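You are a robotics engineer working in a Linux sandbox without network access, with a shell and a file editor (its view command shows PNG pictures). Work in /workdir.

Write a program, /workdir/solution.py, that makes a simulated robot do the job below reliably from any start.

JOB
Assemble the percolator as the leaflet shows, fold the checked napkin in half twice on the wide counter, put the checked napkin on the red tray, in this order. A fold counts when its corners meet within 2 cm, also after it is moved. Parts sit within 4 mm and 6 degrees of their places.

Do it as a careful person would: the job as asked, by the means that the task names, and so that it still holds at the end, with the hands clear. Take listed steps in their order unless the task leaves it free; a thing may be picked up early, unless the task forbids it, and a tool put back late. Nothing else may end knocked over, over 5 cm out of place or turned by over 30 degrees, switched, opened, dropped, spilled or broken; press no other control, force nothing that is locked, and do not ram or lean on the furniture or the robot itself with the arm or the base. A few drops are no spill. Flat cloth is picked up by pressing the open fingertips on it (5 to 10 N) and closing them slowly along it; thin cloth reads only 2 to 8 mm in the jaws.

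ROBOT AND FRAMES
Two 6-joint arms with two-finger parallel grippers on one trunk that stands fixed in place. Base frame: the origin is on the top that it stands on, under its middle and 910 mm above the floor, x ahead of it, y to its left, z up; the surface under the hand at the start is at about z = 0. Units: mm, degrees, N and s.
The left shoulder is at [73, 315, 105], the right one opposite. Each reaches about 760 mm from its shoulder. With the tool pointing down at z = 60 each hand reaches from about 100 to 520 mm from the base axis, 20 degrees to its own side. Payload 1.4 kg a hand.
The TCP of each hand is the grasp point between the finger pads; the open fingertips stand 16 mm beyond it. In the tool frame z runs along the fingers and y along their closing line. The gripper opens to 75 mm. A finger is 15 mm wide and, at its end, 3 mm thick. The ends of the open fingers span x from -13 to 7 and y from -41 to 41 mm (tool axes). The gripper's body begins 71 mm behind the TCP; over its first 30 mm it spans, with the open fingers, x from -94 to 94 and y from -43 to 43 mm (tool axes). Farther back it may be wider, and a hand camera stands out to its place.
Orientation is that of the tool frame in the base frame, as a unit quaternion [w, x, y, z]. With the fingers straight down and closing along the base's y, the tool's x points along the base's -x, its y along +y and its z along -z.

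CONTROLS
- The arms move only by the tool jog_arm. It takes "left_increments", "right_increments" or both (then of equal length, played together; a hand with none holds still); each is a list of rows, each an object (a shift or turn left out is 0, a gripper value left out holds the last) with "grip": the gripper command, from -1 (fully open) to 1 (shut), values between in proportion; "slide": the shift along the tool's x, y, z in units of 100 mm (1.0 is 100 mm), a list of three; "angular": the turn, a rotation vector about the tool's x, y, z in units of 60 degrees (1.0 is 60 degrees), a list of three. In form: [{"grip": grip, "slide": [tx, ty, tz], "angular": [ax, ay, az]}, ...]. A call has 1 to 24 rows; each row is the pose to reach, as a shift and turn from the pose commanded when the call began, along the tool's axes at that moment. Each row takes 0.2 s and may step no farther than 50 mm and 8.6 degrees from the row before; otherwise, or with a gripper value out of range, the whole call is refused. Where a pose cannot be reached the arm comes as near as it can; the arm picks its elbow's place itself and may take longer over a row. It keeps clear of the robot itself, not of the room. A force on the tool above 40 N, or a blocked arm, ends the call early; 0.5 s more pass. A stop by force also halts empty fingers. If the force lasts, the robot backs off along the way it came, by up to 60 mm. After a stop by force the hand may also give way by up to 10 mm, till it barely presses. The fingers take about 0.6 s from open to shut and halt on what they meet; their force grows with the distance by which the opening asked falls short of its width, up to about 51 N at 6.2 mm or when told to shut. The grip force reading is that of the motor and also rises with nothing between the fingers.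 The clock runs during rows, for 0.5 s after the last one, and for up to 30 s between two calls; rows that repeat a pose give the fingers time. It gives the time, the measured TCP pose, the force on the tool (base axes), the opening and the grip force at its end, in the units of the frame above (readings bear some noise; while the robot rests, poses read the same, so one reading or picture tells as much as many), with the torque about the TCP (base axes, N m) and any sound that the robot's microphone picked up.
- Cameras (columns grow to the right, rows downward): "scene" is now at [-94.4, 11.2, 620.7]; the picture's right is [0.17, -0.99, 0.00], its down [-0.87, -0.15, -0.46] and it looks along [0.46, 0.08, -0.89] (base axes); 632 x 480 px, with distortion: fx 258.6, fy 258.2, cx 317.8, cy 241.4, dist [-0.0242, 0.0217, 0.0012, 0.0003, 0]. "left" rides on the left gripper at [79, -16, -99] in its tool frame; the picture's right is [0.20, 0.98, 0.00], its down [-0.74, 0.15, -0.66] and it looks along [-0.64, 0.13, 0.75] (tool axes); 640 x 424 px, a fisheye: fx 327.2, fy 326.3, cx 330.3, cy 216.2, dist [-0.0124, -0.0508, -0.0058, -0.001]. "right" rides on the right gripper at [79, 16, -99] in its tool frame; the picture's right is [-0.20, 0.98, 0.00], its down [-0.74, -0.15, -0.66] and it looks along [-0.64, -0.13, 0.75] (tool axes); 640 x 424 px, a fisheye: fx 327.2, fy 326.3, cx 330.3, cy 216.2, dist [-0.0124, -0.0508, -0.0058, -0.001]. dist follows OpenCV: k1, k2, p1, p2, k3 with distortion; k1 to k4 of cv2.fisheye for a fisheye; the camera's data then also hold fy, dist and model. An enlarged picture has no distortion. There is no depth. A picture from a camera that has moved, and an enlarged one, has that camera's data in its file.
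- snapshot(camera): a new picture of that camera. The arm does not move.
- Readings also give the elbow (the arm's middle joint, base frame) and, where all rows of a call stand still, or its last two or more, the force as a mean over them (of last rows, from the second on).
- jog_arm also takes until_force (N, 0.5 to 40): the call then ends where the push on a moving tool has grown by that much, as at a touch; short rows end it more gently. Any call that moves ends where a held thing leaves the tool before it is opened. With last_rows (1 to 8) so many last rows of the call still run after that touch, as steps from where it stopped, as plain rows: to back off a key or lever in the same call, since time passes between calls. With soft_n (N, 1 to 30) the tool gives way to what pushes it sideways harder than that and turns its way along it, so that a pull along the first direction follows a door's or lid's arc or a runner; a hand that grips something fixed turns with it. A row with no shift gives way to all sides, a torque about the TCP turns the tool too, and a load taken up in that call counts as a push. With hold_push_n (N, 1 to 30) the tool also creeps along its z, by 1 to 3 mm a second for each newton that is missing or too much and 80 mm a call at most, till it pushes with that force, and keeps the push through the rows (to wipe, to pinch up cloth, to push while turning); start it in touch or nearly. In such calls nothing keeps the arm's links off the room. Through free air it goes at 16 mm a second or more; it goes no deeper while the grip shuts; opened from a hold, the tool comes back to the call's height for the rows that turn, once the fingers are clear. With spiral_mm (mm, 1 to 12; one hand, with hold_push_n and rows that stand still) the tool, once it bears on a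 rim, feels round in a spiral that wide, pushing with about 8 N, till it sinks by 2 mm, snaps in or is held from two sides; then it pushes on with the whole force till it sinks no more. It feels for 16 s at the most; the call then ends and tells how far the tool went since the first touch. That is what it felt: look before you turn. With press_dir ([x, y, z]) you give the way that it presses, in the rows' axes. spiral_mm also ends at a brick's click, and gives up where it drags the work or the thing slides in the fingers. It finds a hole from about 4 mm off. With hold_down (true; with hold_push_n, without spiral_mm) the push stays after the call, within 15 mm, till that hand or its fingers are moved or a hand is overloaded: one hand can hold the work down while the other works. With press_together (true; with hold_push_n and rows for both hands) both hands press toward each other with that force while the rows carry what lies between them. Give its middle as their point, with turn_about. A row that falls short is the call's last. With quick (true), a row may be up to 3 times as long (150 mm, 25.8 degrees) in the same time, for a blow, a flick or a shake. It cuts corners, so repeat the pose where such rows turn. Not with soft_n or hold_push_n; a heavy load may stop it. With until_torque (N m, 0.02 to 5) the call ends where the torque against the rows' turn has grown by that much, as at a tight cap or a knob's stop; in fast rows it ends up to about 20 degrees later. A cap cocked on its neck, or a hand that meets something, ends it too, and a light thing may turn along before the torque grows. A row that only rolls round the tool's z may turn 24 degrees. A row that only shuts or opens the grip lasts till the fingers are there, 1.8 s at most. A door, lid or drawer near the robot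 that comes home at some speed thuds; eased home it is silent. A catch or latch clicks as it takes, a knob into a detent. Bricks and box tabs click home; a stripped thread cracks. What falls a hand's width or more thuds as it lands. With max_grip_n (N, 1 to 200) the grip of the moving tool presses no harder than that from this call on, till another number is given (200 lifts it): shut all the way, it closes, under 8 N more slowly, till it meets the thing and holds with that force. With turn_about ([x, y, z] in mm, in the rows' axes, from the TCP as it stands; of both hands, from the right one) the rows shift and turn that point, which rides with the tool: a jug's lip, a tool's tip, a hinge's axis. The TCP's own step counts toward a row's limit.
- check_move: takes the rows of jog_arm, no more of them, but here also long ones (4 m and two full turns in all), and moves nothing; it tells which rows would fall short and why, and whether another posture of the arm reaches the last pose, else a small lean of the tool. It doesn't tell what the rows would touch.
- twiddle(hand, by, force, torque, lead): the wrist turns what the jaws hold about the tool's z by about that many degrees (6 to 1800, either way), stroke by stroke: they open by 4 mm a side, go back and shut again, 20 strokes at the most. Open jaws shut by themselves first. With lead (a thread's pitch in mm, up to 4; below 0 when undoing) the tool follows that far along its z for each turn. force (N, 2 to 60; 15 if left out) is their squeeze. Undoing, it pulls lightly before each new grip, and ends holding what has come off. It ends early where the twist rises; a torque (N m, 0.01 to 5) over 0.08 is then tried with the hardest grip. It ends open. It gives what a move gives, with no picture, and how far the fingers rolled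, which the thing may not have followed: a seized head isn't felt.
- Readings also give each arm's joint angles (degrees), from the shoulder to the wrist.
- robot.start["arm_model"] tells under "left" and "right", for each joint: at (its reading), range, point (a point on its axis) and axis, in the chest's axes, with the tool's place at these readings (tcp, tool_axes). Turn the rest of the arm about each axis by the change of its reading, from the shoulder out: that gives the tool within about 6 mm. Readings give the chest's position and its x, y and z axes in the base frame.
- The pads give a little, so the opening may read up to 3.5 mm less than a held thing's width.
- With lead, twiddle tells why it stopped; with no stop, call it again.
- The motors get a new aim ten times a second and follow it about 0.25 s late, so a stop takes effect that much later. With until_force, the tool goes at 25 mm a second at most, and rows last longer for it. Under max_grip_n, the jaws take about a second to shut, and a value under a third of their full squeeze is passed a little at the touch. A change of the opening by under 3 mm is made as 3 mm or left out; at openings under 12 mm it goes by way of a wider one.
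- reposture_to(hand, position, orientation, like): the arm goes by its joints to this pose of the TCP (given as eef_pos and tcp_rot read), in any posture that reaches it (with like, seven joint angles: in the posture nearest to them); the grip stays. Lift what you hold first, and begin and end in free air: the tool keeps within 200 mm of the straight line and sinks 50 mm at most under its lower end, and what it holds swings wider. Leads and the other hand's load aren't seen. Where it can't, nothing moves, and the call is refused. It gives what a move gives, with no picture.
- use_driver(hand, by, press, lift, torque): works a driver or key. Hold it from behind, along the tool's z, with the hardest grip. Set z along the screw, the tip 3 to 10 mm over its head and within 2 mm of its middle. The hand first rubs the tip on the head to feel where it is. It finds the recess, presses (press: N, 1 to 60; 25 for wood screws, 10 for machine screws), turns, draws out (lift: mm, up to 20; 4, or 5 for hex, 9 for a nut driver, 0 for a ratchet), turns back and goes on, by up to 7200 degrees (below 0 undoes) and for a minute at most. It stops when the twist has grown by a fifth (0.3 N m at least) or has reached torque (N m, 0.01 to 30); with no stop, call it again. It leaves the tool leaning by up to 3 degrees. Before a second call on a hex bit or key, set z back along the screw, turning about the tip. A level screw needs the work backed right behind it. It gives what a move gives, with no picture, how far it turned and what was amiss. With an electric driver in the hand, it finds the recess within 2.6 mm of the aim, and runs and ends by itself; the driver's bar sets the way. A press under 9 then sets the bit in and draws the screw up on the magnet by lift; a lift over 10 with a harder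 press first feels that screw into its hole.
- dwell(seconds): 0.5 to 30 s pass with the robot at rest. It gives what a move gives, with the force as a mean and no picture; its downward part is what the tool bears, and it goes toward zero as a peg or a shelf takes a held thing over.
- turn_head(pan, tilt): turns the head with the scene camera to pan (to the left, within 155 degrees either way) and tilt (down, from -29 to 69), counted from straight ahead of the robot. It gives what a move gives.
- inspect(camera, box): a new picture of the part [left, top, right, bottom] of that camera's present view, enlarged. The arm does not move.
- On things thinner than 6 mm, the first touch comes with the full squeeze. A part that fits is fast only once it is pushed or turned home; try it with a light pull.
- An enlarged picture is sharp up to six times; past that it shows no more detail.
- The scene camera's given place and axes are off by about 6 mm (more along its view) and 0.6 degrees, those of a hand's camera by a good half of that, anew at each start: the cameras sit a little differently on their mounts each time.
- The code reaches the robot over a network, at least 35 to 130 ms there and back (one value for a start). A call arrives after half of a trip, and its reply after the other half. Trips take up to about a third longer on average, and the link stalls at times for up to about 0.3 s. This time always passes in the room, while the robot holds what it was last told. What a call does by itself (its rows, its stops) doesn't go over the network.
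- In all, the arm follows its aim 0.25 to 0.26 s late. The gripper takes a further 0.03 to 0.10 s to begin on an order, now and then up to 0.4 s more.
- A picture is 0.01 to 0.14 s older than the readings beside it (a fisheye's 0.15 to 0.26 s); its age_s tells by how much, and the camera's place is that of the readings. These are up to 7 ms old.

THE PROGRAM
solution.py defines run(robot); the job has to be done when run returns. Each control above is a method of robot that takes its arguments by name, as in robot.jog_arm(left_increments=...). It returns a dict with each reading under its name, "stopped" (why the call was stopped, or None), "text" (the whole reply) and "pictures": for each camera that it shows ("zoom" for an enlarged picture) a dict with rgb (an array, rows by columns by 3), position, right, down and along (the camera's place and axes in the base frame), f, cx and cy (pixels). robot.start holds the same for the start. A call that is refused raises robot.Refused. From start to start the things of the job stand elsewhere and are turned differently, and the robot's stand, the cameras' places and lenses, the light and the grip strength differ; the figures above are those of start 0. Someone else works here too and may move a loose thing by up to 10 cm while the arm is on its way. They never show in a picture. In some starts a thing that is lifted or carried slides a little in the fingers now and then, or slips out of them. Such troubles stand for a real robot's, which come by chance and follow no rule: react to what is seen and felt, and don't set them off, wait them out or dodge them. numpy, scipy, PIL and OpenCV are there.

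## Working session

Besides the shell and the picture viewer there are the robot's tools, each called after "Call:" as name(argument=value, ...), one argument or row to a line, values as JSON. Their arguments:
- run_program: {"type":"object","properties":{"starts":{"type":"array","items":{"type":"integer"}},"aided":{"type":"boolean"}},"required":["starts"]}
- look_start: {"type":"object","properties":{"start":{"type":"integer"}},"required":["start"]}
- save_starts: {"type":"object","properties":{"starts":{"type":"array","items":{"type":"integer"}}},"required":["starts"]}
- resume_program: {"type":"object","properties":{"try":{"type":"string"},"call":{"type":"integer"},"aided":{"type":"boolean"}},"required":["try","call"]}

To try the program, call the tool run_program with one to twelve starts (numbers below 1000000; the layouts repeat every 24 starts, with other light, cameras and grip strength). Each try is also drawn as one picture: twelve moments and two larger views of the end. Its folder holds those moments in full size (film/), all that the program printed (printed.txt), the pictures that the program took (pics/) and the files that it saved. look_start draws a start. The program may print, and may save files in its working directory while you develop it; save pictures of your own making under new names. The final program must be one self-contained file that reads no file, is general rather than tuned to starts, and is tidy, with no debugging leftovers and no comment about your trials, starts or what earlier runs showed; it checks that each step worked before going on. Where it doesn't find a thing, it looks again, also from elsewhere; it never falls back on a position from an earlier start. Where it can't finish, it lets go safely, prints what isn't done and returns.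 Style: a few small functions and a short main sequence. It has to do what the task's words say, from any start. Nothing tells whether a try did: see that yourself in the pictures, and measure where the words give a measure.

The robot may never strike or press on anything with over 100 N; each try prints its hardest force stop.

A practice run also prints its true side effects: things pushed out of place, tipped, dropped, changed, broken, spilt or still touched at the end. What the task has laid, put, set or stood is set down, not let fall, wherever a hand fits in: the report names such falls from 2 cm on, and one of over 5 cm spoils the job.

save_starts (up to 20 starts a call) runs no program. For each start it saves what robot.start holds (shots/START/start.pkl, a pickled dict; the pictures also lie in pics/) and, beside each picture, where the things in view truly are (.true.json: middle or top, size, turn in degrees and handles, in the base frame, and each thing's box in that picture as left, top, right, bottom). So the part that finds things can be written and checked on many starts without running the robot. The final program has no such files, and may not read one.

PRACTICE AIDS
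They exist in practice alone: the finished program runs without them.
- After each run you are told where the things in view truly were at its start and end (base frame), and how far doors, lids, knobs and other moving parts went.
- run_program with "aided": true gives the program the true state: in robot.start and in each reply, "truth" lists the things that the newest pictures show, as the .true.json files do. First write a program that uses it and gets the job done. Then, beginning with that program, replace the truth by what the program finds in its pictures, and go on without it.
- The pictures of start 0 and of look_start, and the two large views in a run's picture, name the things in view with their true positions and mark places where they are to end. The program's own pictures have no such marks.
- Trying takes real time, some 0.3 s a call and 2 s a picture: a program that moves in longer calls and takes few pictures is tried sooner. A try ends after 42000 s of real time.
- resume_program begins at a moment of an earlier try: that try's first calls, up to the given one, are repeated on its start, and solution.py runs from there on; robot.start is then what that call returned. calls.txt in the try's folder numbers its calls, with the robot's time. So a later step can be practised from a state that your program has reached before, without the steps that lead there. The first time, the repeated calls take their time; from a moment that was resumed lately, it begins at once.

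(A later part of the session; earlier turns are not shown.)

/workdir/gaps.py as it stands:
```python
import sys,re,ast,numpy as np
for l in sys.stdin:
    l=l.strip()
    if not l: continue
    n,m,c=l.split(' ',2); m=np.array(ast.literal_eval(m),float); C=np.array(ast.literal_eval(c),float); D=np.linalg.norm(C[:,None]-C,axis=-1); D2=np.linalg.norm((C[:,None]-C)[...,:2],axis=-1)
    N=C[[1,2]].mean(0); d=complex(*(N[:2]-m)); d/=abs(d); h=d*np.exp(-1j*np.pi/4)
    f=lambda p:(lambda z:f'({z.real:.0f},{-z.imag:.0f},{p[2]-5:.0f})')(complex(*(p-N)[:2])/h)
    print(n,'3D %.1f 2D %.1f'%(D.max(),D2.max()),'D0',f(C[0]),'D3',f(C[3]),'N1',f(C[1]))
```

Call:
run_program(
  starts=[324,325,326,327,328,329,330,331,332,333,334,335],
)

```text
start 324: the program ran to its end; ended at 697 s after 513 calls; force stops 0; side effects: none; picture: runs/206_start324/film.png
truly, at the start (base frame, mm): percolator middle [433.0, 56.0, 58.0], turned -111.0 degrees; pump stem middle [369.0, 349.0, 56.0], turned -7.0 degrees; coil spring middle [298.0, 301.0, 12.0], turned -7.0 degrees; coffee strainer middle [244.0, 371.0, 22.0], turned -7.0 degrees; spreader disc middle [228.0, 240.0, 10.0], turned -7.0 degrees; percolator lid middle [352.0, 232.0, 24.0], turned -7.0 degrees; checked napkin middle [359.0, -247.0, 0.0], its own corners [[177.0, -76.0, 1.0], [191.0, -419.0, 1.0], [532.0, -411.0, 1.0], [518.0, -68.0, 1.0]], 100% lying open; wide counter top [400.0, -30.0, 0.0], turned -90.0 degrees; red tray top [302.0, 297.0, 4.0], turned -7.0 degrees; red tray middle [302.0, 297.0, 6.0], turned -7.0 degrees; microwave door middle [481.0, -593.0, 144.0], turned to 0.0 degrees (shut 0.0, open 100.0); microwave time dial middle [236.0, -568.0, 149.0], turned to 0.0 degrees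 (shut 0.0, open 330.0); microwave stop button middle [258.0, -577.0, 47.0], slid to -0.0 (shut 0.0, open 2.0); microwave start button middle [214.0, -577.0, 47.0], slid to -0.0 (shut 0.0, open 2.0); splint basket middle [630.0, 580.0, 43.0], turned -180.0 degrees; percolator leaflet middle [723.0, 89.0, 133.0], turned -81.0 degrees
truly, at the end (base frame, mm): percolator middle [434.0, 55.0, 58.0], turned -111.0 degrees; percolator lid middle [430.0, 46.0, 129.0], turned -27.0 degrees; checked napkin middle [291.0, 293.0, 8.0], its own corners [[200.0, 221.0, 6.0], [212.0, 217.0, 5.0], [210.0, 220.0, 5.0], [198.0, 224.0, 6.0]], 26% lying open; wide counter top [400.0, -30.0, 0.0], turned -90.0 degrees; red tray top [301.0, 297.0, 4.0], turned -7.0 degrees; microwave time dial middle [236.0, -568.0, 149.0], turned to 0.0 degrees (shut 0.0, open 330.0); red tray middle [301.0, 297.0, 6.0], turned -7.0 degrees; microwave door middle [481.0, -593.0, 144.0], turned to 0.0 degrees (shut 0.0, open 100.0); microwave stop button middle [258.0, -577.0, 47.0], slid to -0.0 (shut 0.0, open 2.0); microwave start button middle [214.0, -577.0, 47.0], slid to -0.0 (shut 0.0, open 2.0)
truly, parts that move: microwave door turns from 0 (shut) to 100 (open) degrees: 0 at the start, 0 to 0 on the way, 0 at the end; microwave time dial turns from 0 (shut) to 330 (open) degrees: 0 at the start, 0 to 0 on the way, 0 at the end; microwave stop button slides from 0 (shut) to 2 (open) mm: -0 at the start, -0 to -0 on the way, -0 at the end; microwave start button slides from 0 (shut) to 2 (open) mm: -0 at the start, -0 to -0 on the way, -0 at the end; microwave turntable turns from 0 (shut) to 90 (open) degrees: 0 at the start, 0 to 0 on the way, 0 at the end; toaster cancel button slides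 from 0 (shut) to 2 (open) mm: -0 at the start, -0 to -0 on the way, -0 at the end; toaster browning dial turns from 0 (shut) to 250 (open) degrees: 100 at the start, 100 to 100 on the way, 100 at the end

start 325: the program ran to its end; ended at 685 s after 485 calls; force stops 0; side effects: none; picture: runs/206_start325/film.png
truly, at the start (base frame, mm): percolator middle [338.0, 90.0, 58.0], turned 171.0 degrees; pump stem middle [395.0, 305.0, 56.0], turned -78.0 degrees; coil spring middle [327.0, 356.0, 12.0], turned -78.0 degrees; coffee strainer middle [375.0, 429.0, 22.0], turned -78.0 degrees; spreader disc middle [245.0, 402.0, 10.0], turned -78.0 degrees; percolator lid middle [279.0, 283.0, 24.0], turned -78.0 degrees; checked napkin middle [426.0, -171.0, 0.0], its own corners [[266.0, 22.0, 1.0], [237.0, -320.0, 1.0], [577.0, -355.0, 1.0], [606.0, -14.0, 1.0]], 100% lying open; wide counter top [400.0, 70.0, 0.0], turned -90.0 degrees; red tray top [324.0, 351.0, 4.0], turned -78.0 degrees; microwave door middle [481.0, -493.0, 144.0], turned to 0.0 degrees (shut 0.0, open 100.0); red tray middle [324.0, 351.0, 6.0], turned -78.0 degrees; microwave time dial middle [236.0, -468.0, 149.0], turned to 0.0 degrees (shut 0.0, open 330.0); microwave stop button middle [258.0, -477.0, 47.0], slid to -0.0 (shut 0.0, open 2.0); microwave start button middle [214.0, -477.0, 47.0], slid to -0.0 (shut 0.0, open 2.0); orange t-shirt middle [195.0, 794.0, 2.0], its own corners (two of the hem, then the upper outer ends) [[362.0, 1025.0, 2.0], [29.0, 1025.0, 2.0], [-57.0, 679.0, 3.0], [447.0, 679.0, 3.0]], the middle of its top edge [195.0, 591.0, 2.0], 100% lying open; microwave turntable middle [472.0, -663.0, 49.0], turned to 0.0 degrees (shut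 0.0, open 90.0)
truly, at the end (base frame, mm): percolator middle [339.0, 90.0, 58.0], turned 171.0 degrees; percolator lid middle [330.0, 91.0, 129.0], turned -125.0 degrees; checked napkin middle [318.0, 342.0, 11.0], its own corners [[261.0, 254.0, 9.0], [273.0, 242.0, 5.0], [263.0, 247.0, 5.0], [270.0, 250.0, 17.0]], 24% lying open; red tray top [324.0, 351.0, 4.0], turned -78.0 degrees; microwave time dial middle [236.0, -468.0, 149.0], turned to 0.0 degrees (shut 0.0, open 330.0); microwave door middle [481.0, -493.0, 144.0], turned to 0.0 degrees (shut 0.0, open 100.0); microwave stop button middle [258.0, -477.0, 47.0], slid to -0.0 (shut 0.0, open 2.0); red tray middle [324.0, 351.0, 6.0], turned -78.0 degrees; microwave start button middle [214.0, -477.0, 47.0], slid to -0.0 (shut 0.0, open 2.0); glass dish middle [425.0, -678.0, 296.0], turned 180.0 degrees; percolator leaflet middle [655.0, 279.0, 133.0], turned -92.0 degrees
truly, parts that move: microwave door turns from 0 (shut) to 100 (open) degrees: 0 at the start, 0 to 0 on the way, 0 at the end; microwave time dial turns from 0 (shut) to 330 (open) degrees: 0 at the start, 0 to 0 on the way, 0 at the end; microwave stop button slides from 0 (shut) to 2 (open) mm: -0 at the start, -0 to -0 on the way, -0 at the end; microwave start button slides from 0 (shut) to 2 (open) mm: -0 at the start, -0 to -0 on the way, -0 at the end; microwave turntable turns from 0 (shut) to 90 (open) degrees: 0 at the start, 0 to 0 on the way, 0 at the end; toaster cancel button slides from 0 (shut) to 2 (open) mm: -0 at the start, -0 to -0 on the way, -0 at the end; toaster browning dial turns from 0 (shut) to 250 (open) degrees: 100 at the start, 100 to 100 on the way, 100 at the end; back bar stool seat turns from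 -90 (shut) to 90 (open) degrees: 0 at the start, 0 to 0 on the way, 0 at the end

start 326: the program ran to its end; ended at 843 s after 640 calls; force stops 0; side effects: none; picture: runs/206_start326/film.png
truly, at the start (base frame, mm): percolator middle [438.0, 12.0, 58.0], turned 94.0 degrees; pump stem middle [498.0, 330.0, 56.0], turned 14.0 degrees; coil spring middle [449.0, 260.0, 12.0], turned 14.0 degrees; coffee strainer middle [374.0, 305.0, 22.0], turned 14.0 degrees; spreader disc middle [406.0, 177.0, 10.0], turned 14.0 degrees; percolator lid middle [524.0, 215.0, 24.0], turned 14.0 degrees; checked napkin middle [421.0, -301.0, 0.0], its own corners [[258.0, -111.0, 1.0], [235.0, -453.0, 1.0], [575.0, -483.0, 1.0], [599.0, -141.0, 1.0]], 100% lying open; wide counter top [400.0, -30.0, 0.0], turned -90.0 degrees; red tray top [454.0, 257.0, 4.0], turned 14.0 degrees; red tray middle [454.0, 257.0, 6.0], turned 14.0 degrees; microwave door middle [481.0, -593.0, 144.0], turned to 0.0 degrees (shut 0.0, open 100.0); microwave time dial middle [236.0, -568.0, 149.0], turned to 0.0 degrees (shut 0.0, open 330.0); microwave stop button middle [258.0, -577.0, 47.0], slid to -0.0 (shut 0.0, open 2.0); microwave start button middle [214.0, -577.0, 47.0], slid to -0.0 (shut 0.0, open 2.0); splint basket middle [630.0, 580.0, 43.0], turned -180.0 degrees; percolator leaflet middle [737.0, -13.0, 133.0], turned -90.0 degrees
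truly, at the end (base frame, mm): percolator middle [440.0, 11.0, 58.0], turned 94.0 degrees; percolator lid middle [439.0, 20.0, 129.0], turned -12.0 degrees; checked napkin middle [435.0, 246.0, 8.0], its own corners [[374.0, 162.0, 21.0], [379.0, 154.0, 5.0], [377.0, 156.0, 5.0], [370.0, 168.0, 18.0]], 26% lying open; wide counter top [400.0, -30.0, 0.0], turned -90.0 degrees; red tray top [454.0, 257.0, 4.0], turned 14.0 degrees; microwave time dial middle [236.0, -568.0, 149.0], turned to 0.0 degrees (shut 0.0, open 330.0); red tray middle [454.0, 257.0, 6.0], turned 14.0 degrees; microwave door middle [481.0, -593.0, 144.0], turned to 0.0 degrees (shut 0.0, open 100.0); microwave stop button middle [258.0, -577.0, 47.0], slid to -0.0 (shut 0.0, open 2.0); microwave start button middle [214.0, -577.0, 47.0], slid to -0.0 (shut 0.0, open 2.0)
truly, parts that move: microwave door turns from 0 (shut) to 100 (open) degrees: 0 at the start, 0 to 0 on the way, 0 at the end; microwave time dial turns from 0 (shut) to 330 (open) degrees: 0 at the start, 0 to 0 on the way, 0 at the end; microwave stop button slides from 0 (shut) to 2 (open) mm: -0 at the start, -0 to -0 on the way, -0 at the end; microwave start button slides from 0 (shut) to 2 (open) mm: -0 at the start, -0 to -0 on the way, -0 at the end; toaster lever slides from 0 (shut) to 76 (open) mm: -0 at the start, -0 to -0 on the way, -0 at the end; microwave turntable turns from 0 (shut) to 90 (open) degrees: 0 at the start, 0 to 0 on the way, 0 at the end; toaster cancel button slides from 0 (shut) to 2 (open) mm: -0 at the start, -0 to -0 on the way, -0 at the end; toaster browning dial turns from 0 (shut) to 250 (open) degrees: 100 at the start, 100 to 100 on the way, 100 at the end

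start 327: the program ran to its end; ended at 690 s after 493 calls; force stops 0; side effects: none; picture: runs/206_start327/film.png
truly, at the start (base frame, mm): percolator middle [431.0, 76.0, 58.0], turned 178.0 degrees; pump stem middle [247.0, 307.0, 56.0], turned -166.0 degrees; coil spring middle [296.0, 377.0, 12.0], turned -166.0 degrees; coffee strainer middle [371.0, 331.0, 22.0], turned -166.0 degrees; spreader disc middle [340.0, 459.0, 10.0], turned -166.0 degrees; percolator lid middle [222.0, 422.0, 24.0], turned -166.0 degrees; checked napkin middle [406.0, -187.0, 0.0], its own corners [[267.0, 22.0, 1.0], [203.0, -315.0, 1.0], [537.0, -386.0, 1.0], [602.0, -49.0, 1.0]], 100% lying open; wide counter top [400.0, 70.0, 0.0], turned -90.0 degrees; red tray top [292.0, 380.0, 4.0], turned -166.0 degrees; red tray middle [292.0, 380.0, 6.0], turned -166.0 degrees; microwave door middle [481.0, -493.0, 144.0], turned to 0.0 degrees (shut 0.0, open 100.0); microwave time dial middle [236.0, -468.0, 149.0], turned to 0.0 degrees (shut 0.0, open 330.0); microwave stop button middle [258.0, -477.0, 47.0], slid to -0.0 (shut 0.0, open 2.0); microwave start button middle [214.0, -477.0, 47.0], slid to -0.0 (shut 0.0, open 2.0); orange t-shirt middle [195.0, 794.0, 2.0], its own corners (two of the hem, then the upper outer ends) [[362.0, 1025.0, 2.0], [29.0, 1025.0, 2.0], [-57.0, 679.0, 3.0], [447.0, 679.0, 3.0]], the middle of its top edge [195.0, 591.0, 2.0], 100% lying open; microwave turntable middle [472.0, -663.0, 49.0], turned to 0.0 degrees (shut 0.0, open 90.0)
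truly, at the end (base frame, mm): percolator middle [431.0, 76.0, 58.0], turned 178.0 degrees; percolator lid middle [421.0, 76.0, 129.0], turned 93.0 degrees; checked napkin middle [282.0, 373.0, 9.0], its own corners [[250.0, 270.0, 15.0], [259.0, 264.0, 5.0], [251.0, 265.0, 6.0], [253.0, 270.0, 15.0]], 26% lying open; wide counter top [400.0, 70.0, 0.0], turned -90.0 degrees; red tray top [294.0, 376.0, 4.0], turned -167.0 degrees; microwave time dial middle [236.0, -468.0, 149.0], turned to 0.0 degrees (shut 0.0, open 330.0); microwave door middle [481.0, -493.0, 144.0], turned to 0.0 degrees (shut 0.0, open 100.0); microwave stop button middle [258.0, -477.0, 47.0], slid to -0.0 (shut 0.0, open 2.0); microwave start button middle [214.0, -477.0, 47.0], slid to -0.0 (shut 0.0, open 2.0); glass dish middle [425.0, -678.0, 296.0], turned 180.0 degrees; red tray middle [294.0, 376.0, 6.0], turned -167.0 degrees
truly, parts that move: microwave door turns from 0 (shut) to 100 (open) degrees: 0 at the start, 0 to 0 on the way, 0 at the end; microwave time dial turns from 0 (shut) to 330 (open) degrees: 0 at the start, 0 to 0 on the way, 0 at the end; microwave stop button slides from 0 (shut) to 2 (open) mm: -0 at the start, -0 to -0 on the way, -0 at the end; microwave start button slides from 0 (shut) to 2 (open) mm: -0 at the start, -0 to -0 on the way, -0 at the end; microwave turntable turns from 0 (shut) to 90 (open) degrees: 0 at the start, 0 to 0 on the way, 0 at the end; toaster cancel button slides from 0 (shut) to 2 (open) mm: -0 at the start, -0 to -0 on the way, -0 at the end; toaster lever slides from 0 (shut) to 76 (open) mm: -0 at the start, -0 to -0 on the way, -0 at the end; toaster browning dial turns from 0 (shut) to 250 (open) degrees: 100 at the start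, 100 to 100 on the way, 100 at the end

start 328: the program ran to its end; ended at 665 s after 508 calls; force stops 0; side effects: none; picture: runs/206_start328/film.png
truly, at the start (base frame, mm): percolator middle [419.0, 35.0, 58.0], turned -173.0 degrees; pump stem middle [414.0, 209.0, 56.0], turned -82.0 degrees; coil spring middle [350.0, 265.0, 12.0], turned -82.0 degrees; coffee strainer middle [403.0, 335.0, 22.0], turned -82.0 degrees; spreader disc middle [272.0, 317.0, 10.0], turned -82.0 degrees; percolator lid middle [296.0, 195.0, 24.0], turned -82.0 degrees; checked napkin middle [323.0, -234.0, 0.0], its own corners [[143.0, -59.0, 1.0], [152.0, -402.0, 1.0], [494.0, -401.0, 1.0], [485.0, -58.0, 1.0]], 100% lying open; wide counter top [350.0, -30.0, 0.0], turned -90.0 degrees; red tray top [346.0, 261.0, 4.0], turned -82.0 degrees; red tray middle [346.0, 261.0, 6.0], turned -82.0 degrees; microwave door middle [431.0, -593.0, 144.0], turned to 0.0 degrees (shut 0.0, open 100.0); percolator leaflet middle [646.0, 113.0, 133.0], turned -83.0 degrees; microwave time dial middle [186.0, -568.0, 149.0], turned to 0.0 degrees (shut 0.0, open 330.0); microwave stop button middle [208.0, -577.0, 47.0], slid to -0.0 (shut 0.0, open 2.0); splint basket middle [580.0, 580.0, 43.0], turned -180.0 degrees; microwave start button middle [164.0, -577.0, 47.0], slid to -0.0 (shut 0.0, open 2.0)
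truly, at the end (base frame, mm): percolator middle [418.0, 35.0, 58.0], turned -173.0 degrees; percolator lid middle [409.0, 34.0, 129.0], turned -97.0 degrees; checked napkin middle [335.0, 263.0, 9.0], its own corners [[257.0, 185.0, 7.0], [264.0, 177.0, 5.0], [259.0, 184.0, 5.0], [252.0, 181.0, 6.0]], 25% lying open; wide counter top [350.0, -30.0, 0.0], turned -90.0 degrees; red tray top [344.0, 264.0, 4.0], turned -84.0 degrees; microwave time dial middle [186.0, -568.0, 149.0], turned to 0.0 degrees (shut 0.0, open 330.0); red tray middle [344.0, 264.0, 6.0], turned -84.0 degrees; microwave door middle [431.0, -593.0, 144.0], turned to 0.0 degrees (shut 0.0, open 100.0); microwave stop button middle [208.0, -577.0, 47.0], slid to -0.0 (shut 0.0, open 2.0)
truly, parts that move: microwave door turns from 0 (shut) to 100 (open) degrees: 0 at the start, 0 to 0 on the way, 0 at the end; microwave time dial turns from 0 (shut) to 330 (open) degrees: 0 at the start, 0 to 0 on the way, 0 at the end; microwave stop button slides from 0 (shut) to 2 (open) mm: -0 at the start, -0 to -0 on the way, -0 at the end; microwave start button slides from 0 (shut) to 2 (open) mm: -0 at the start, -0 to -0 on the way, -0 at the end; microwave turntable turns from 0 (shut) to 90 (open) degrees: 0 at the start, 0 to 0 on the way, 0 at the end; toaster cancel button slides from 0 (shut) to 2 (open) mm: -0 at the start, -0 to -0 on the way, -0 at the end; back bar stool seat turns from -90 (shut) to 90 (open) degrees: 0 at the start, 0 to 0 on the way, 0 at the end

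start 329: the program ran to its end; ended at 707 s after 534 calls; force stops 0; side effects: none; picture: runs/206_start329/film.png
truly, at the start (base frame, mm): percolator middle [354.0, 130.0, 58.0], turned -171.0 degrees; pump stem middle [406.0, 272.0, 56.0], turned -91.0 degrees; coil spring middle [351.0, 337.0, 12.0], turned -91.0 degrees; coffee strainer middle [414.0, 398.0, 22.0], turned -91.0 degrees; spreader disc middle [282.0, 400.0, 10.0], turned -91.0 degrees; percolator lid middle [288.0, 276.0, 24.0], turned -91.0 degrees; checked napkin middle [415.0, -180.0, 0.0], its own corners [[209.0, -39.0, 1.0], [275.0, -375.0, 1.0], [612.0, -316.0, 1.0], [545.0, 21.0, 1.0]], 100% lying open; wide counter top [400.0, 70.0, 0.0], turned -90.0 degrees; red tray top [347.0, 333.0, 4.0], turned -91.0 degrees; red tray middle [347.0, 333.0, 6.0], turned -91.0 degrees; microwave door middle [481.0, -493.0, 144.0], turned to 0.0 degrees (shut 0.0, open 100.0); microwave time dial middle [236.0, -468.0, 149.0], turned to 0.0 degrees (shut 0.0, open 330.0); microwave stop button middle [258.0, -477.0, 47.0], slid to -0.0 (shut 0.0, open 2.0); microwave start button middle [214.0, -477.0, 47.0], slid to -0.0 (shut 0.0, open 2.0); percolator leaflet middle [708.0, 161.0, 133.0], turned -84.0 degrees; microwave turntable middle [472.0, -663.0, 49.0], turned to 0.0 degrees (shut 0.0, open 90.0)
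truly, at the end (base frame, mm): percolator middle [354.0, 132.0, 58.0], turned -172.0 degrees; percolator lid middle [344.0, 131.0, 129.0], turned -115.0 degrees; checked napkin middle [338.0, 325.0, 8.0], its own corners [[263.0, 248.0, 7.0], [265.0, 244.0, 5.0], [257.0, 250.0, 5.0], [260.0, 249.0, 17.0]], 26% lying open; wide counter top [400.0, 70.0, 0.0], turned -90.0 degrees; red tray top [350.0, 325.0, 4.0], turned -91.0 degrees; microwave time dial middle [236.0, -468.0, 149.0], turned to 0.0 degrees (shut 0.0, open 330.0); microwave door middle [481.0, -493.0, 144.0], turned to 0.0 degrees (shut 0.0, open 100.0); microwave stop button middle [258.0, -477.0, 47.0], slid to -0.0 (shut 0.0, open 2.0); red tray middle [350.0, 325.0, 6.0], turned -91.0 degrees; microwave start button middle [214.0, -477.0, 47.0], slid to -0.0 (shut 0.0, open 2.0); glass dish middle [425.0, -678.0, 296.0], turned 180.0 degrees
truly, parts that move: microwave door turns from 0 (shut) to 100 (open) degrees: 0 at the start, 0 to 0 on the way, 0 at the end; microwave time dial turns from 0 (shut) to 330 (open) degrees: 0 at the start, 0 to 0 on the way, 0 at the end; microwave stop button slides from 0 (shut) to 2 (open) mm: -0 at the start, -0 to -0 on the way, -0 at the end; microwave start button slides from 0 (shut) to 2 (open) mm: -0 at the start, -0 to -0 on the way, -0 at the end; microwave turntable turns from 0 (shut) to 90 (open) degrees: 0 at the start, 0 to 0 on the way, 0 at the end; toaster cancel button slides from 0 (shut) to 2 (open) mm: -0 at the start, -0 to -0 on the way, -0 at the end; toaster browning dial turns from 0 (shut) to 250 (open) degrees: 100 at the start, 100 to 100 on the way, 100 at the end

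start 330: the program ran to its end; ended at 618 s after 452 calls; force stops 0; side effects: none; picture: runs/206_start330/film.png
truly, at the start (base frame, mm): percolator middle [439.0, 66.0, 58.0], turned 9.0 degrees; pump stem middle [260.0, 223.0, 56.0], turned -161.0 degrees; coil spring middle [303.0, 296.0, 12.0], turned -161.0 degrees; coffee strainer middle [381.0, 257.0, 22.0], turned -161.0 degrees; spreader disc middle [339.0, 382.0, 10.0], turned -161.0 degrees; percolator lid middle [224.0, 335.0, 24.0], turned -161.0 degrees; checked napkin middle [376.0, -256.0, 0.0], its own corners [[175.0, -107.0, 1.0], [229.0, -446.0, 1.0], [568.0, -398.0, 1.0], [513.0, -60.0, 1.0]], 100% lying open; wide counter top [400.0, 20.0, 0.0], turned -90.0 degrees; red tray top [297.0, 299.0, 4.0], turned -161.0 degrees; red tray middle [297.0, 299.0, 6.0], turned -161.0 degrees; microwave door middle [481.0, -543.0, 144.0], turned to 0.0 degrees (shut 0.0, open 100.0); microwave time dial middle [236.0, -518.0, 149.0], turned to 0.0 degrees (shut 0.0, open 330.0); microwave stop button middle [258.0, -527.0, 47.0], slid to -0.0 (shut 0.0, open 2.0); percolator leaflet middle [680.0, 210.0, 133.0], turned -99.0 degrees; microwave start button middle [214.0, -527.0, 47.0], slid to -0.0 (shut 0.0, open 2.0); splint basket middle [630.0, 630.0, 43.0], turned -180.0 degrees
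truly, at the end (base frame, mm): percolator middle [439.0, 66.0, 58.0], turned 9.0 degrees; percolator lid middle [448.0, 68.0, 129.0], turned 109.0 degrees; checked napkin middle [286.0, 290.0, 10.0], its own corners [[237.0, 189.0, 11.0], [268.0, 183.0, 5.0], [262.0, 187.0, 5.0], [230.0, 194.0, 14.0]], 25% lying open; wide counter top [400.0, 20.0, 0.0], turned -90.0 degrees; red tray top [299.0, 294.0, 4.0], turned -161.0 degrees; microwave time dial middle [236.0, -518.0, 149.0], turned to 0.0 degrees (shut 0.0, open 330.0); microwave door middle [481.0, -543.0, 144.0], turned to 0.0 degrees (shut 0.0, open 100.0); red tray middle [299.0, 294.0, 6.0], turned -161.0 degrees; microwave stop button middle [258.0, -527.0, 47.0], slid to -0.0 (shut 0.0, open 2.0); microwave start button middle [214.0, -527.0, 47.0], slid to -0.0 (shut 0.0, open 2.0); glass dish middle [425.0, -728.0, 296.0], turned 180.0 degrees
truly, parts that move: microwave door turns from 0 (shut) to 100 (open) degrees: 0 at the start, 0 to 0 on the way, 0 at the end; microwave time dial turns from 0 (shut) to 330 (open) degrees: 0 at the start, 0 to 0 on the way, 0 at the end; microwave stop button slides from 0 (shut) to 2 (open) mm: -0 at the start, -0 to -0 on the way, -0 at the end; microwave start button slides from 0 (shut) to 2 (open) mm: -0 at the start, -0 to -0 on the way, -0 at the end; microwave turntable turns from 0 (shut) to 90 (open) degrees: 0 at the start, 0 to 0 on the way, 0 at the end; toaster cancel button slides from 0 (shut) to 2 (open) mm: -0 at the start, -0 to -0 on the way, -0 at the end; toaster browning dial turns from 0 (shut) to 250 (open) degrees: 100 at the start, 100 to 100 on the way, 100 at the end

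start 331: the program ran to its end; ended at 758 s after 613 calls; force stops 0; side effects: none; picture: runs/206_start331/film.png
truly, at the start (base frame, mm): percolator middle [388.0, 103.0, 58.0], turned 166.0 degrees; pump stem middle [425.0, 286.0, 56.0], turned -82.0 degrees; coil spring middle [360.0, 342.0, 12.0], turned -82.0 degrees; coffee strainer middle [413.0, 412.0, 22.0], turned -82.0 degrees; spreader disc middle [282.0, 393.0, 10.0], turned -82.0 degrees; percolator lid middle [308.0, 271.0, 24.0], turned -82.0 degrees; checked napkin middle [341.0, -131.0, 0.0], its own corners [[161.0, 43.0, 1.0], [171.0, -301.0, 1.0], [512.0, -297.0, 1.0], [503.0, 46.0, 1.0]], 100% lying open; red tray top [357.0, 337.0, 4.0], turned -82.0 degrees; red tray middle [357.0, 337.0, 6.0], turned -82.0 degrees; microwave door middle [481.0, -493.0, 144.0], turned to 0.0 degrees (shut 0.0, open 100.0); microwave stop button middle [258.0, -477.0, 47.0], slid to -0.0 (shut 0.0, open 2.0); percolator leaflet middle [654.0, 266.0, 133.0], turned -99.0 degrees; microwave start button middle [214.0, -477.0, 47.0], slid to -0.0 (shut 0.0, open 2.0); microwave turntable middle [472.0, -663.0, 49.0], turned to 0.0 degrees (shut 0.0, open 90.0)
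truly, at the end (base frame, mm): percolator middle [389.0, 103.0, 58.0], turned 166.0 degrees; percolator lid middle [380.0, 106.0, 129.0], turned -109.0 degrees; checked napkin middle [354.0, 344.0, 9.0], its own corners [[282.0, 266.0, 20.0], [291.0, 259.0, 5.0], [286.0, 263.0, 5.0], [283.0, 269.0, 17.0]], 26% lying open; red tray top [357.0, 337.0, 4.0], turned -82.0 degrees; microwave door middle [481.0, -493.0, 144.0], turned to 0.0 degrees (shut 0.0, open 100.0); red tray middle [357.0, 337.0, 6.0], turned -82.0 degrees; microwave stop button middle [258.0, -477.0, 47.0], slid to -0.0 (shut 0.0, open 2.0); microwave start button middle [214.0, -477.0, 47.0], slid to -0.0 (shut 0.0, open 2.0); glass dish middle [425.0, -678.0, 296.0], turned 180.0 degrees; percolator leaflet middle [654.0, 266.0, 133.0], turned -99.0 degrees
truly, parts that move: microwave door turns from 0 (shut) to 100 (open) degrees: 0 at the start, 0 to 0 on the way, 0 at the end; microwave stop button slides from 0 (shut) to 2 (open) mm: -0 at the start, -0 to -0 on the way, -0 at the end; microwave start button slides from 0 (shut) to 2 (open) mm: -0 at the start, -0 to -0 on the way, -0 at the end; microwave turntable turns from 0 (shut) to 90 (open) degrees: 0 at the start, 0 to 0 on the way, 0 at the end; microwave time dial turns from 0 (shut) to 330 (open) degrees: 0 at the start, 0 to 0 on the way, 0 at the end; toaster lever slides from 0 (shut) to 76 (open) mm: -0 at the start, -0 to -0 on the way, -0 at the end; toaster browning dial turns from 0 (shut) to 250 (open) degrees: 100 at the start, 100 to 100 on the way, 100 at the end; peninsula middle drawer slides from 0 (shut) to 382 (open) mm: 0 at the start, 0 to 0 on the way, 0 at the end
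Trying again: the pot is not where it was seen

start 332: the program ran to its end; ended at 657 s after 509 calls; force stops 0; side effects: none; picture: runs/206_start332/film.png
truly, at the start (base frame, mm): percolator middle [371.0, 115.0, 58.0], turned -5.0 degrees; pump stem middle [443.0, 285.0, 56.0], turned -95.0 degrees; coil spring middle [392.0, 354.0, 12.0], turned -95.0 degrees; coffee strainer middle [459.0, 410.0, 22.0], turned -95.0 degrees; spreader disc middle [328.0, 421.0, 10.0], turned -95.0 degrees; percolator lid middle [325.0, 297.0, 24.0], turned -95.0 degrees; checked napkin middle [362.0, -205.0, 0.0], its own corners [[216.0, -2.0, 1.0], [164.0, -341.0, 1.0], [500.0, -399.0, 1.0], [553.0, -60.0, 1.0]], 100% lying open; wide counter top [400.0, 70.0, 0.0], turned -90.0 degrees; red tray top [388.0, 350.0, 4.0], turned -95.0 degrees; red tray middle [388.0, 350.0, 6.0], turned -95.0 degrees; microwave door middle [481.0, -493.0, 144.0], turned to 0.0 degrees (shut 0.0, open 100.0); microwave time dial middle [236.0, -468.0, 149.0], turned to 0.0 degrees (shut 0.0, open 330.0); microwave stop button middle [258.0, -477.0, 47.0], slid to -0.0 (shut 0.0, open 2.0); microwave start button middle [214.0, -477.0, 47.0], slid to -0.0 (shut 0.0, open 2.0); percolator leaflet middle [692.0, 249.0, 133.0], turned -83.0 degrees; microwave turntable middle [472.0, -663.0, 49.0], turned to 0.0 degrees (shut 0.0, open 90.0)
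truly, at the end (base frame, mm): percolator middle [372.0, 117.0, 58.0], turned -6.0 degrees; percolator lid middle [381.0, 116.0, 129.0], turned -125.0 degrees; checked napkin middle [371.0, 345.0, 9.0], its own corners [[293.0, 268.0, 9.0], [289.0, 270.0, 5.0], [285.0, 275.0, 5.0], [284.0, 271.0, 10.0]], 26% lying open; wide counter top [400.0, 70.0, 0.0], turned -90.0 degrees; red tray top [388.0, 350.0, 4.0], turned -95.0 degrees; microwave time dial middle [236.0, -468.0, 149.0], turned to 0.0 degrees (shut 0.0, open 330.0); microwave door middle [481.0, -493.0, 144.0], turned to 0.0 degrees (shut 0.0, open 100.0); microwave stop button middle [258.0, -477.0, 47.0], slid to -0.0 (shut 0.0, open 2.0); red tray middle [388.0, 350.0, 6.0], turned -95.0 degrees; microwave start button middle [214.0, -477.0, 47.0], slid to -0.0 (shut 0.0, open 2.0); glass dish middle [425.0, -678.0, 296.0], turned 180.0 degrees
truly, parts that move: microwave door turns from 0 (shut) to 100 (open) degrees: 0 at the start, 0 to 0 on the way, 0 at the end; microwave time dial turns from 0 (shut) to 330 (open) degrees: 0 at the start, 0 to 0 on the way, 0 at the end; microwave stop button slides from 0 (shut) to 2 (open) mm: -0 at the start, -0 to -0 on the way, -0 at the end; microwave start button slides from 0 (shut) to 2 (open) mm: -0 at the start, -0 to -0 on the way, -0 at the end; microwave turntable turns from 0 (shut) to 90 (open) degrees: 0 at the start, 0 to 0 on the way, 0 at the end; toaster cancel button slides from 0 (shut) to 2 (open) mm: -0 at the start, -0 to -0 on the way, -0 at the end; toaster lever slides from 0 (shut) to 76 (open) mm: -0 at the start, -0 to -0 on the way, -0 at the end; toaster browning dial turns from 0 (shut) to 250 (open) degrees: 100 at the start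, 100 to 100 on the way, 100 at the end

start 333: the program ran to its end; ended at 748 s after 573 calls; force stops 0; side effects: none; picture: runs/206_start333/film.png
truly, at the start (base frame, mm): percolator middle [325.0, 61.0, 58.0], turned -16.0 degrees; pump stem middle [387.0, 220.0, 56.0], turned -103.0 degrees; coil spring middle [347.0, 295.0, 12.0], turned -103.0 degrees; coffee strainer middle [421.0, 341.0, 22.0], turned -103.0 degrees; spreader disc middle [293.0, 371.0, 10.0], turned -103.0 degrees; percolator lid middle [273.0, 248.0, 24.0], turned -103.0 degrees; checked napkin middle [341.0, -267.0, 0.0], its own corners [[171.0, -83.0, 1.0], [161.0, -426.0, 1.0], [502.0, -443.0, 1.0], [512.0, -100.0, 1.0]], 100% lying open; wide counter top [400.0, -30.0, 0.0], turned -90.0 degrees; red tray top [342.0, 292.0, 4.0], turned -103.0 degrees; red tray middle [342.0, 292.0, 6.0], turned -103.0 degrees; microwave door middle [481.0, -593.0, 144.0], turned to 0.0 degrees (shut 0.0, open 100.0); microwave time dial middle [236.0, -568.0, 149.0], turned to 0.0 degrees (shut 0.0, open 330.0); microwave stop button middle [258.0, -577.0, 47.0], slid to -0.0 (shut 0.0, open 2.0); microwave start button middle [214.0, -577.0, 47.0], slid to -0.0 (shut 0.0, open 2.0); percolator leaflet middle [683.0, 84.0, 133.0], turned -89.0 degrees; splint basket middle [630.0, 580.0, 43.0], turned -180.0 degrees
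truly, at the end (base frame, mm): percolator middle [337.0, 52.0, 58.0], turned -18.0 degrees; percolator lid middle [346.0, 49.0, 129.0], turned -161.0 degrees; checked napkin middle [337.0, 284.0, 8.0], its own corners [[248.0, 230.0, 8.0], [236.0, 221.0, 5.0], [233.0, 221.0, 6.0], [243.0, 240.0, 7.0]], 27% lying open; wide counter top [400.0, -30.0, 0.0], turned -90.0 degrees; red tray top [342.0, 292.0, 4.0], turned -103.0 degrees; microwave time dial middle [236.0, -568.0, 149.0], turned to 0.0 degrees (shut 0.0, open 330.0); red tray middle [342.0, 292.0, 6.0], turned -103.0 degrees; microwave door middle [481.0, -593.0, 144.0], turned to 0.0 degrees (shut 0.0, open 100.0); microwave stop button middle [258.0, -577.0, 47.0], slid to -0.0 (shut 0.0, open 2.0)
truly, parts that move: microwave door turns from 0 (shut) to 100 (open) degrees: 0 at the start, 0 to 0 on the way, 0 at the end; microwave time dial turns from 0 (shut) to 330 (open) degrees: 0 at the start, 0 to 0 on the way, 0 at the end; microwave stop button slides from 0 (shut) to 2 (open) mm: -0 at the start, -0 to -0 on the way, -0 at the end; microwave start button slides from 0 (shut) to 2 (open) mm: -0 at the start, -0 to -0 on the way, -0 at the end; toaster cancel button slides from 0 (shut) to 2 (open) mm: -0 at the start, -0 to -0 on the way, -0 at the end; toaster lever slides from 0 (shut) to 76 (open) mm: -0 at the start, -0 to -0 on the way, -0 at the end; microwave turntable turns from 0 (shut) to 90 (open) degrees: 0 at the start, 0 to 0 on the way, 0 at the end; toaster browning dial turns from 0 (shut) to 250 (open) degrees: 100 at the start, 100 to 100 on the way, 100 at the end

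start 334: the program ran to its end; ended at 745 s after 580 calls; force stops 0; side effects: none; picture: runs/206_start334/film.png
truly, at the start (base frame, mm): percolator middle [402.0, 104.0, 58.0], turned -158.0 degrees; pump stem middle [337.0, 450.0, 56.0], turned 35.0 degrees; coil spring middle [316.0, 368.0, 12.0], turned 35.0 degrees; coffee strainer middle [230.0, 383.0, 22.0], turned 35.0 degrees; spreader disc middle [305.0, 275.0, 10.0], turned 35.0 degrees; percolator lid middle [403.0, 352.0, 24.0], turned 35.0 degrees; checked napkin middle [356.0, -162.0, 0.0], its own corners [[171.0, 7.0, 1.0], [190.0, -336.0, 1.0], [531.0, -324.0, 1.0], [513.0, 19.0, 1.0]], 100% lying open; wide counter top [400.0, 70.0, 0.0], turned -90.0 degrees; red tray top [322.0, 367.0, 4.0], turned 35.0 degrees; microwave door middle [481.0, -493.0, 144.0], turned to 0.0 degrees (shut 0.0, open 100.0); red tray middle [322.0, 367.0, 6.0], turned 35.0 degrees; microwave time dial middle [236.0, -468.0, 149.0], turned to 0.0 degrees (shut 0.0, open 330.0); microwave stop button middle [258.0, -477.0, 47.0], slid to -0.0 (shut 0.0, open 2.0); microwave start button middle [214.0, -477.0, 47.0], slid to -0.0 (shut 0.0, open 2.0); orange t-shirt middle [195.0, 794.0, 2.0], its own corners (two of the hem, then the upper outer ends) [[362.0, 1025.0, 2.0], [29.0, 1025.0, 2.0], [-57.0, 679.0, 3.0], [447.0, 679.0, 3.0]], the middle of its top edge [195.0, 591.0, 2.0], 100% lying open; microwave turntable middle [472.0, -663.0, 49.0], turned to 0.0 degrees (shut 0.0, open 90.0)
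truly, at the end (base frame, mm): percolator middle [403.0, 102.0, 58.0], turned -158.0 degrees; percolator lid middle [394.0, 98.0, 129.0], turned -4.0 degrees; checked napkin middle [320.0, 345.0, 8.0], its own corners [[311.0, 244.0, 11.0], [298.0, 230.0, 5.0], [291.0, 232.0, 6.0], [302.0, 248.0, 15.0]], 28% lying open; red tray top [325.0, 362.0, 4.0], turned 35.0 degrees; microwave time dial middle [236.0, -468.0, 149.0], turned to 0.0 degrees (shut 0.0, open 330.0); microwave door middle [481.0, -493.0, 144.0], turned to 0.0 degrees (shut 0.0, open 100.0); microwave stop button middle [258.0, -477.0, 47.0], slid to -0.0 (shut 0.0, open 2.0); microwave start button middle [214.0, -477.0, 47.0], slid to -0.0 (shut 0.0, open 2.0); glass dish middle [425.0, -678.0, 296.0], turned 180.0 degrees; red tray middle [325.0, 362.0, 6.0], turned 35.0 degrees
truly, parts that move: microwave door turns from 0 (shut) to 100 (open) degrees: 0 at the start, 0 to 0 on the way, 0 at the end; microwave time dial turns from 0 (shut) to 330 (open) degrees: 0 at the start, 0 to 0 on the way, 0 at the end; microwave stop button slides from 0 (shut) to 2 (open) mm: -0 at the start, -0 to -0 on the way, -0 at the end; microwave start button slides from 0 (shut) to 2 (open) mm: -0 at the start, -0 to -0 on the way, -0 at the end; microwave turntable turns from 0 (shut) to 90 (open) degrees: 0 at the start, 0 to 0 on the way, 0 at the end; toaster cancel button slides from 0 (shut) to 2 (open) mm: -0 at the start, -0 to -0 on the way, -0 at the end; toaster browning dial turns from 0 (shut) to 250 (open) degrees: 100 at the start, 100 to 100 on the way, 100 at the end

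start 335: the program ran to its end; ended at 671 s after 498 calls; force stops 0; side effects: none; picture: runs/206_start335/film.png
truly, at the start (base frame, mm): percolator middle [350.0, 80.0, 58.0], turned 179.0 degrees; pump stem middle [251.0, 299.0, 56.0], turned 170.0 degrees; coil spring middle [323.0, 344.0, 12.0], turned 170.0 degrees; coffee strainer middle [374.0, 272.0, 22.0], turned 170.0 degrees; spreader disc middle [396.0, 403.0, 10.0], turned 170.0 degrees; percolator lid middle [272.0, 415.0, 24.0], turned 170.0 degrees; checked napkin middle [400.0, -146.0, 0.0], its own corners [[220.0, 28.0, 1.0], [229.0, -316.0, 1.0], [571.0, -312.0, 1.0], [562.0, 31.0, 1.0]], 100% lying open; wide counter top [400.0, 70.0, 0.0], turned -90.0 degrees; red tray top [320.0, 348.0, 4.0], turned 170.0 degrees; red tray middle [320.0, 348.0, 6.0], turned 170.0 degrees; microwave door middle [481.0, -493.0, 144.0], turned to 0.0 degrees (shut 0.0, open 100.0); microwave time dial middle [236.0, -468.0, 149.0], turned to 0.0 degrees (shut 0.0, open 330.0); microwave stop button middle [258.0, -477.0, 47.0], slid to -0.0 (shut 0.0, open 2.0); microwave start button middle [214.0, -477.0, 47.0], slid to -0.0 (shut 0.0, open 2.0); percolator leaflet middle [717.0, 97.0, 133.0], turned -101.0 degrees; microwave turntable middle [472.0, -663.0, 49.0], turned to 0.0 degrees (shut 0.0, open 90.0)
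truly, at the end (base frame, mm): percolator middle [350.0, 79.0, 58.0], turned 179.0 degrees; percolator lid middle [340.0, 80.0, 129.0], turned 105.0 degrees; checked napkin middle [294.0, 355.0, 8.0], its own corners [[220.0, 269.0, 8.0], [226.0, 266.0, 5.0], [220.0, 273.0, 6.0], [219.0, 270.0, 7.0]], 26% lying open; red tray top [320.0, 348.0, 4.0], turned 170.0 degrees; microwave time dial middle [236.0, -468.0, 149.0], turned to 0.0 degrees (shut 0.0, open 330.0); microwave door middle [481.0, -493.0, 144.0], turned to 0.0 degrees (shut 0.0, open 100.0); red tray middle [320.0, 348.0, 6.0], turned 170.0 degrees; microwave stop button middle [258.0, -477.0, 47.0], slid to -0.0 (shut 0.0, open 2.0); microwave start button middle [214.0, -477.0, 47.0], slid to -0.0 (shut 0.0, open 2.0); glass dish middle [425.0, -678.0, 296.0], turned 180.0 degrees
truly, parts that move: microwave door turns from 0 (shut) to 100 (open) degrees: 0 at the start, 0 to 0 on the way, 0 at the end; microwave time dial turns from 0 (shut) to 330 (open) degrees: 0 at the start, 0 to 0 on the way, 0 at the end; microwave stop button slides from 0 (shut) to 2 (open) mm: -0 at the start, -0 to -0 on the way, -0 at the end; microwave start button slides from 0 (shut) to 2 (open) mm: -0 at the start, -0 to -0 on the way, -0 at the end; microwave turntable turns from 0 (shut) to 90 (open) degrees: 0 at the start, 0 to 0 on the way, 0 at the end; toaster cancel button slides from 0 (shut) to 2 (open) mm: -0 at the start, -0 to -0 on the way, -0 at the end; toaster browning dial turns from 0 (shut) to 250 (open) degrees: 100 at the start, 100 to 100 on the way, 100 at the end; toaster lever slides from 0 (shut) to 76 (open) mm: -0 at the start, -0 to -0 on the way, -0 at the end
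```

```bash
cd /workdir; cat > ends/206.txt <<'E'
324 291,293 [[200,221,6],[212,217,5],[210,220,5],[198,224,6]]
325 318,342 [[261,254,9],[273,242,5],[263,247,5],[270,250,17]]
326 435,246 [[374,162,21],[379,154,5],[377,156,5],[370,168,18]]
327 282,373 [[250,270,15],[259,264,5],[251,265,6],[253,270,15]]
328 335,263 [[257,185,7],[264,177,5],[259,184,5],[252,181,6]]
329 338,325 [[263,248,7],[265,244,5],[257,250,5],[260,249,17]]
330 286,290 [[237,189,11],[268,183,5],[262,187,5],[230,194,14]]
331 354,344 [[282,266,20],[291,259,5],[286,263,5],[283,269,17]]
332 371,345 [[293,268,9],[289,270,5],[285,275,5],[284,271,10]]
333 337,284 [[248,230,8],[236,221,5],[233,221,6],[243,240,7]]
334 320,345 [[311,244,11],[298,230,5],[291,232,6],[302,248,15]]
335 294,355 [[220,269,8],[226,266,5],[220,273,6],[219,270,7]]
E
python3 gaps.py < ends/206.txt; python3 td.py XZY runs/206_start3*
```

```text
324 3D 15.7 2D 15.7 D0 (11,2,1) D3 (13,5,1) N1 (-1,-1,0)
325 3D 17.4 2D 17.0 D0 (4,11,4) D3 (-4,5,12) N1 (-4,-4,0)
326 3D 21.1 2D 16.6 D0 (2,8,16) D3 (5,14,13) N1 (-1,-1,0)
327 3D 14.7 2D 10.8 D0 (1,7,10) D3 (-1,6,10) N1 (-3,-2,0)
328 3D 12.7 2D 12.6 D0 (4,5,2) D3 (9,1,1) N1 (-2,-4,0)
329 3D 13.9 2D 10.0 D0 (-2,1,2) D3 (1,2,12) N1 (-4,-3,0)
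330 3D 40.6 2D 39.6 D0 (21,19,6) D3 (24,27,9) N1 (-1,-3,0)
331 3D 18.8 2D 12.8 D0 (6,6,15) D3 (5,9,12) N1 (-2,-2,0)
332 3D 11.4 2D 10.6 D0 (-6,-4,4) D3 (3,-2,5) N1 (-2,-2,0)
333 3D 21.5 2D 21.5 D0 (-11,12,3) D3 (-4,20,2) N1 (-1,0,0)
334 3D 23.9 2D 23.3 D0 (-21,2,6) D3 (-15,10,10) N1 (-2,-3,0)
335 3D 9.3 2D 9.2 D0 (3,-0,3) D3 (4,1,2) N1 (-3,-4,0)
/workdir/td.py:16: RuntimeWarning: invalid value encountered in divide
  im=(im+.8*(im-cv2.GaussianBlur(im,(0,0),3))); im=(im*230/np.percentile(im,99)).clip(0,255).astype(np.uint8)[...,::-1].copy(); c=int(215/res)
/workdir/td.py:16: RuntimeWarning: invalid value encountered in cast
  im=(im+.8*(im-cv2.GaussianBlur(im,(0,0),3))); im=(im*230/np.percentile(im,99)).clip(0,255).astype(np.uint8)[...,::-1].copy(); c=int(215/res)
```

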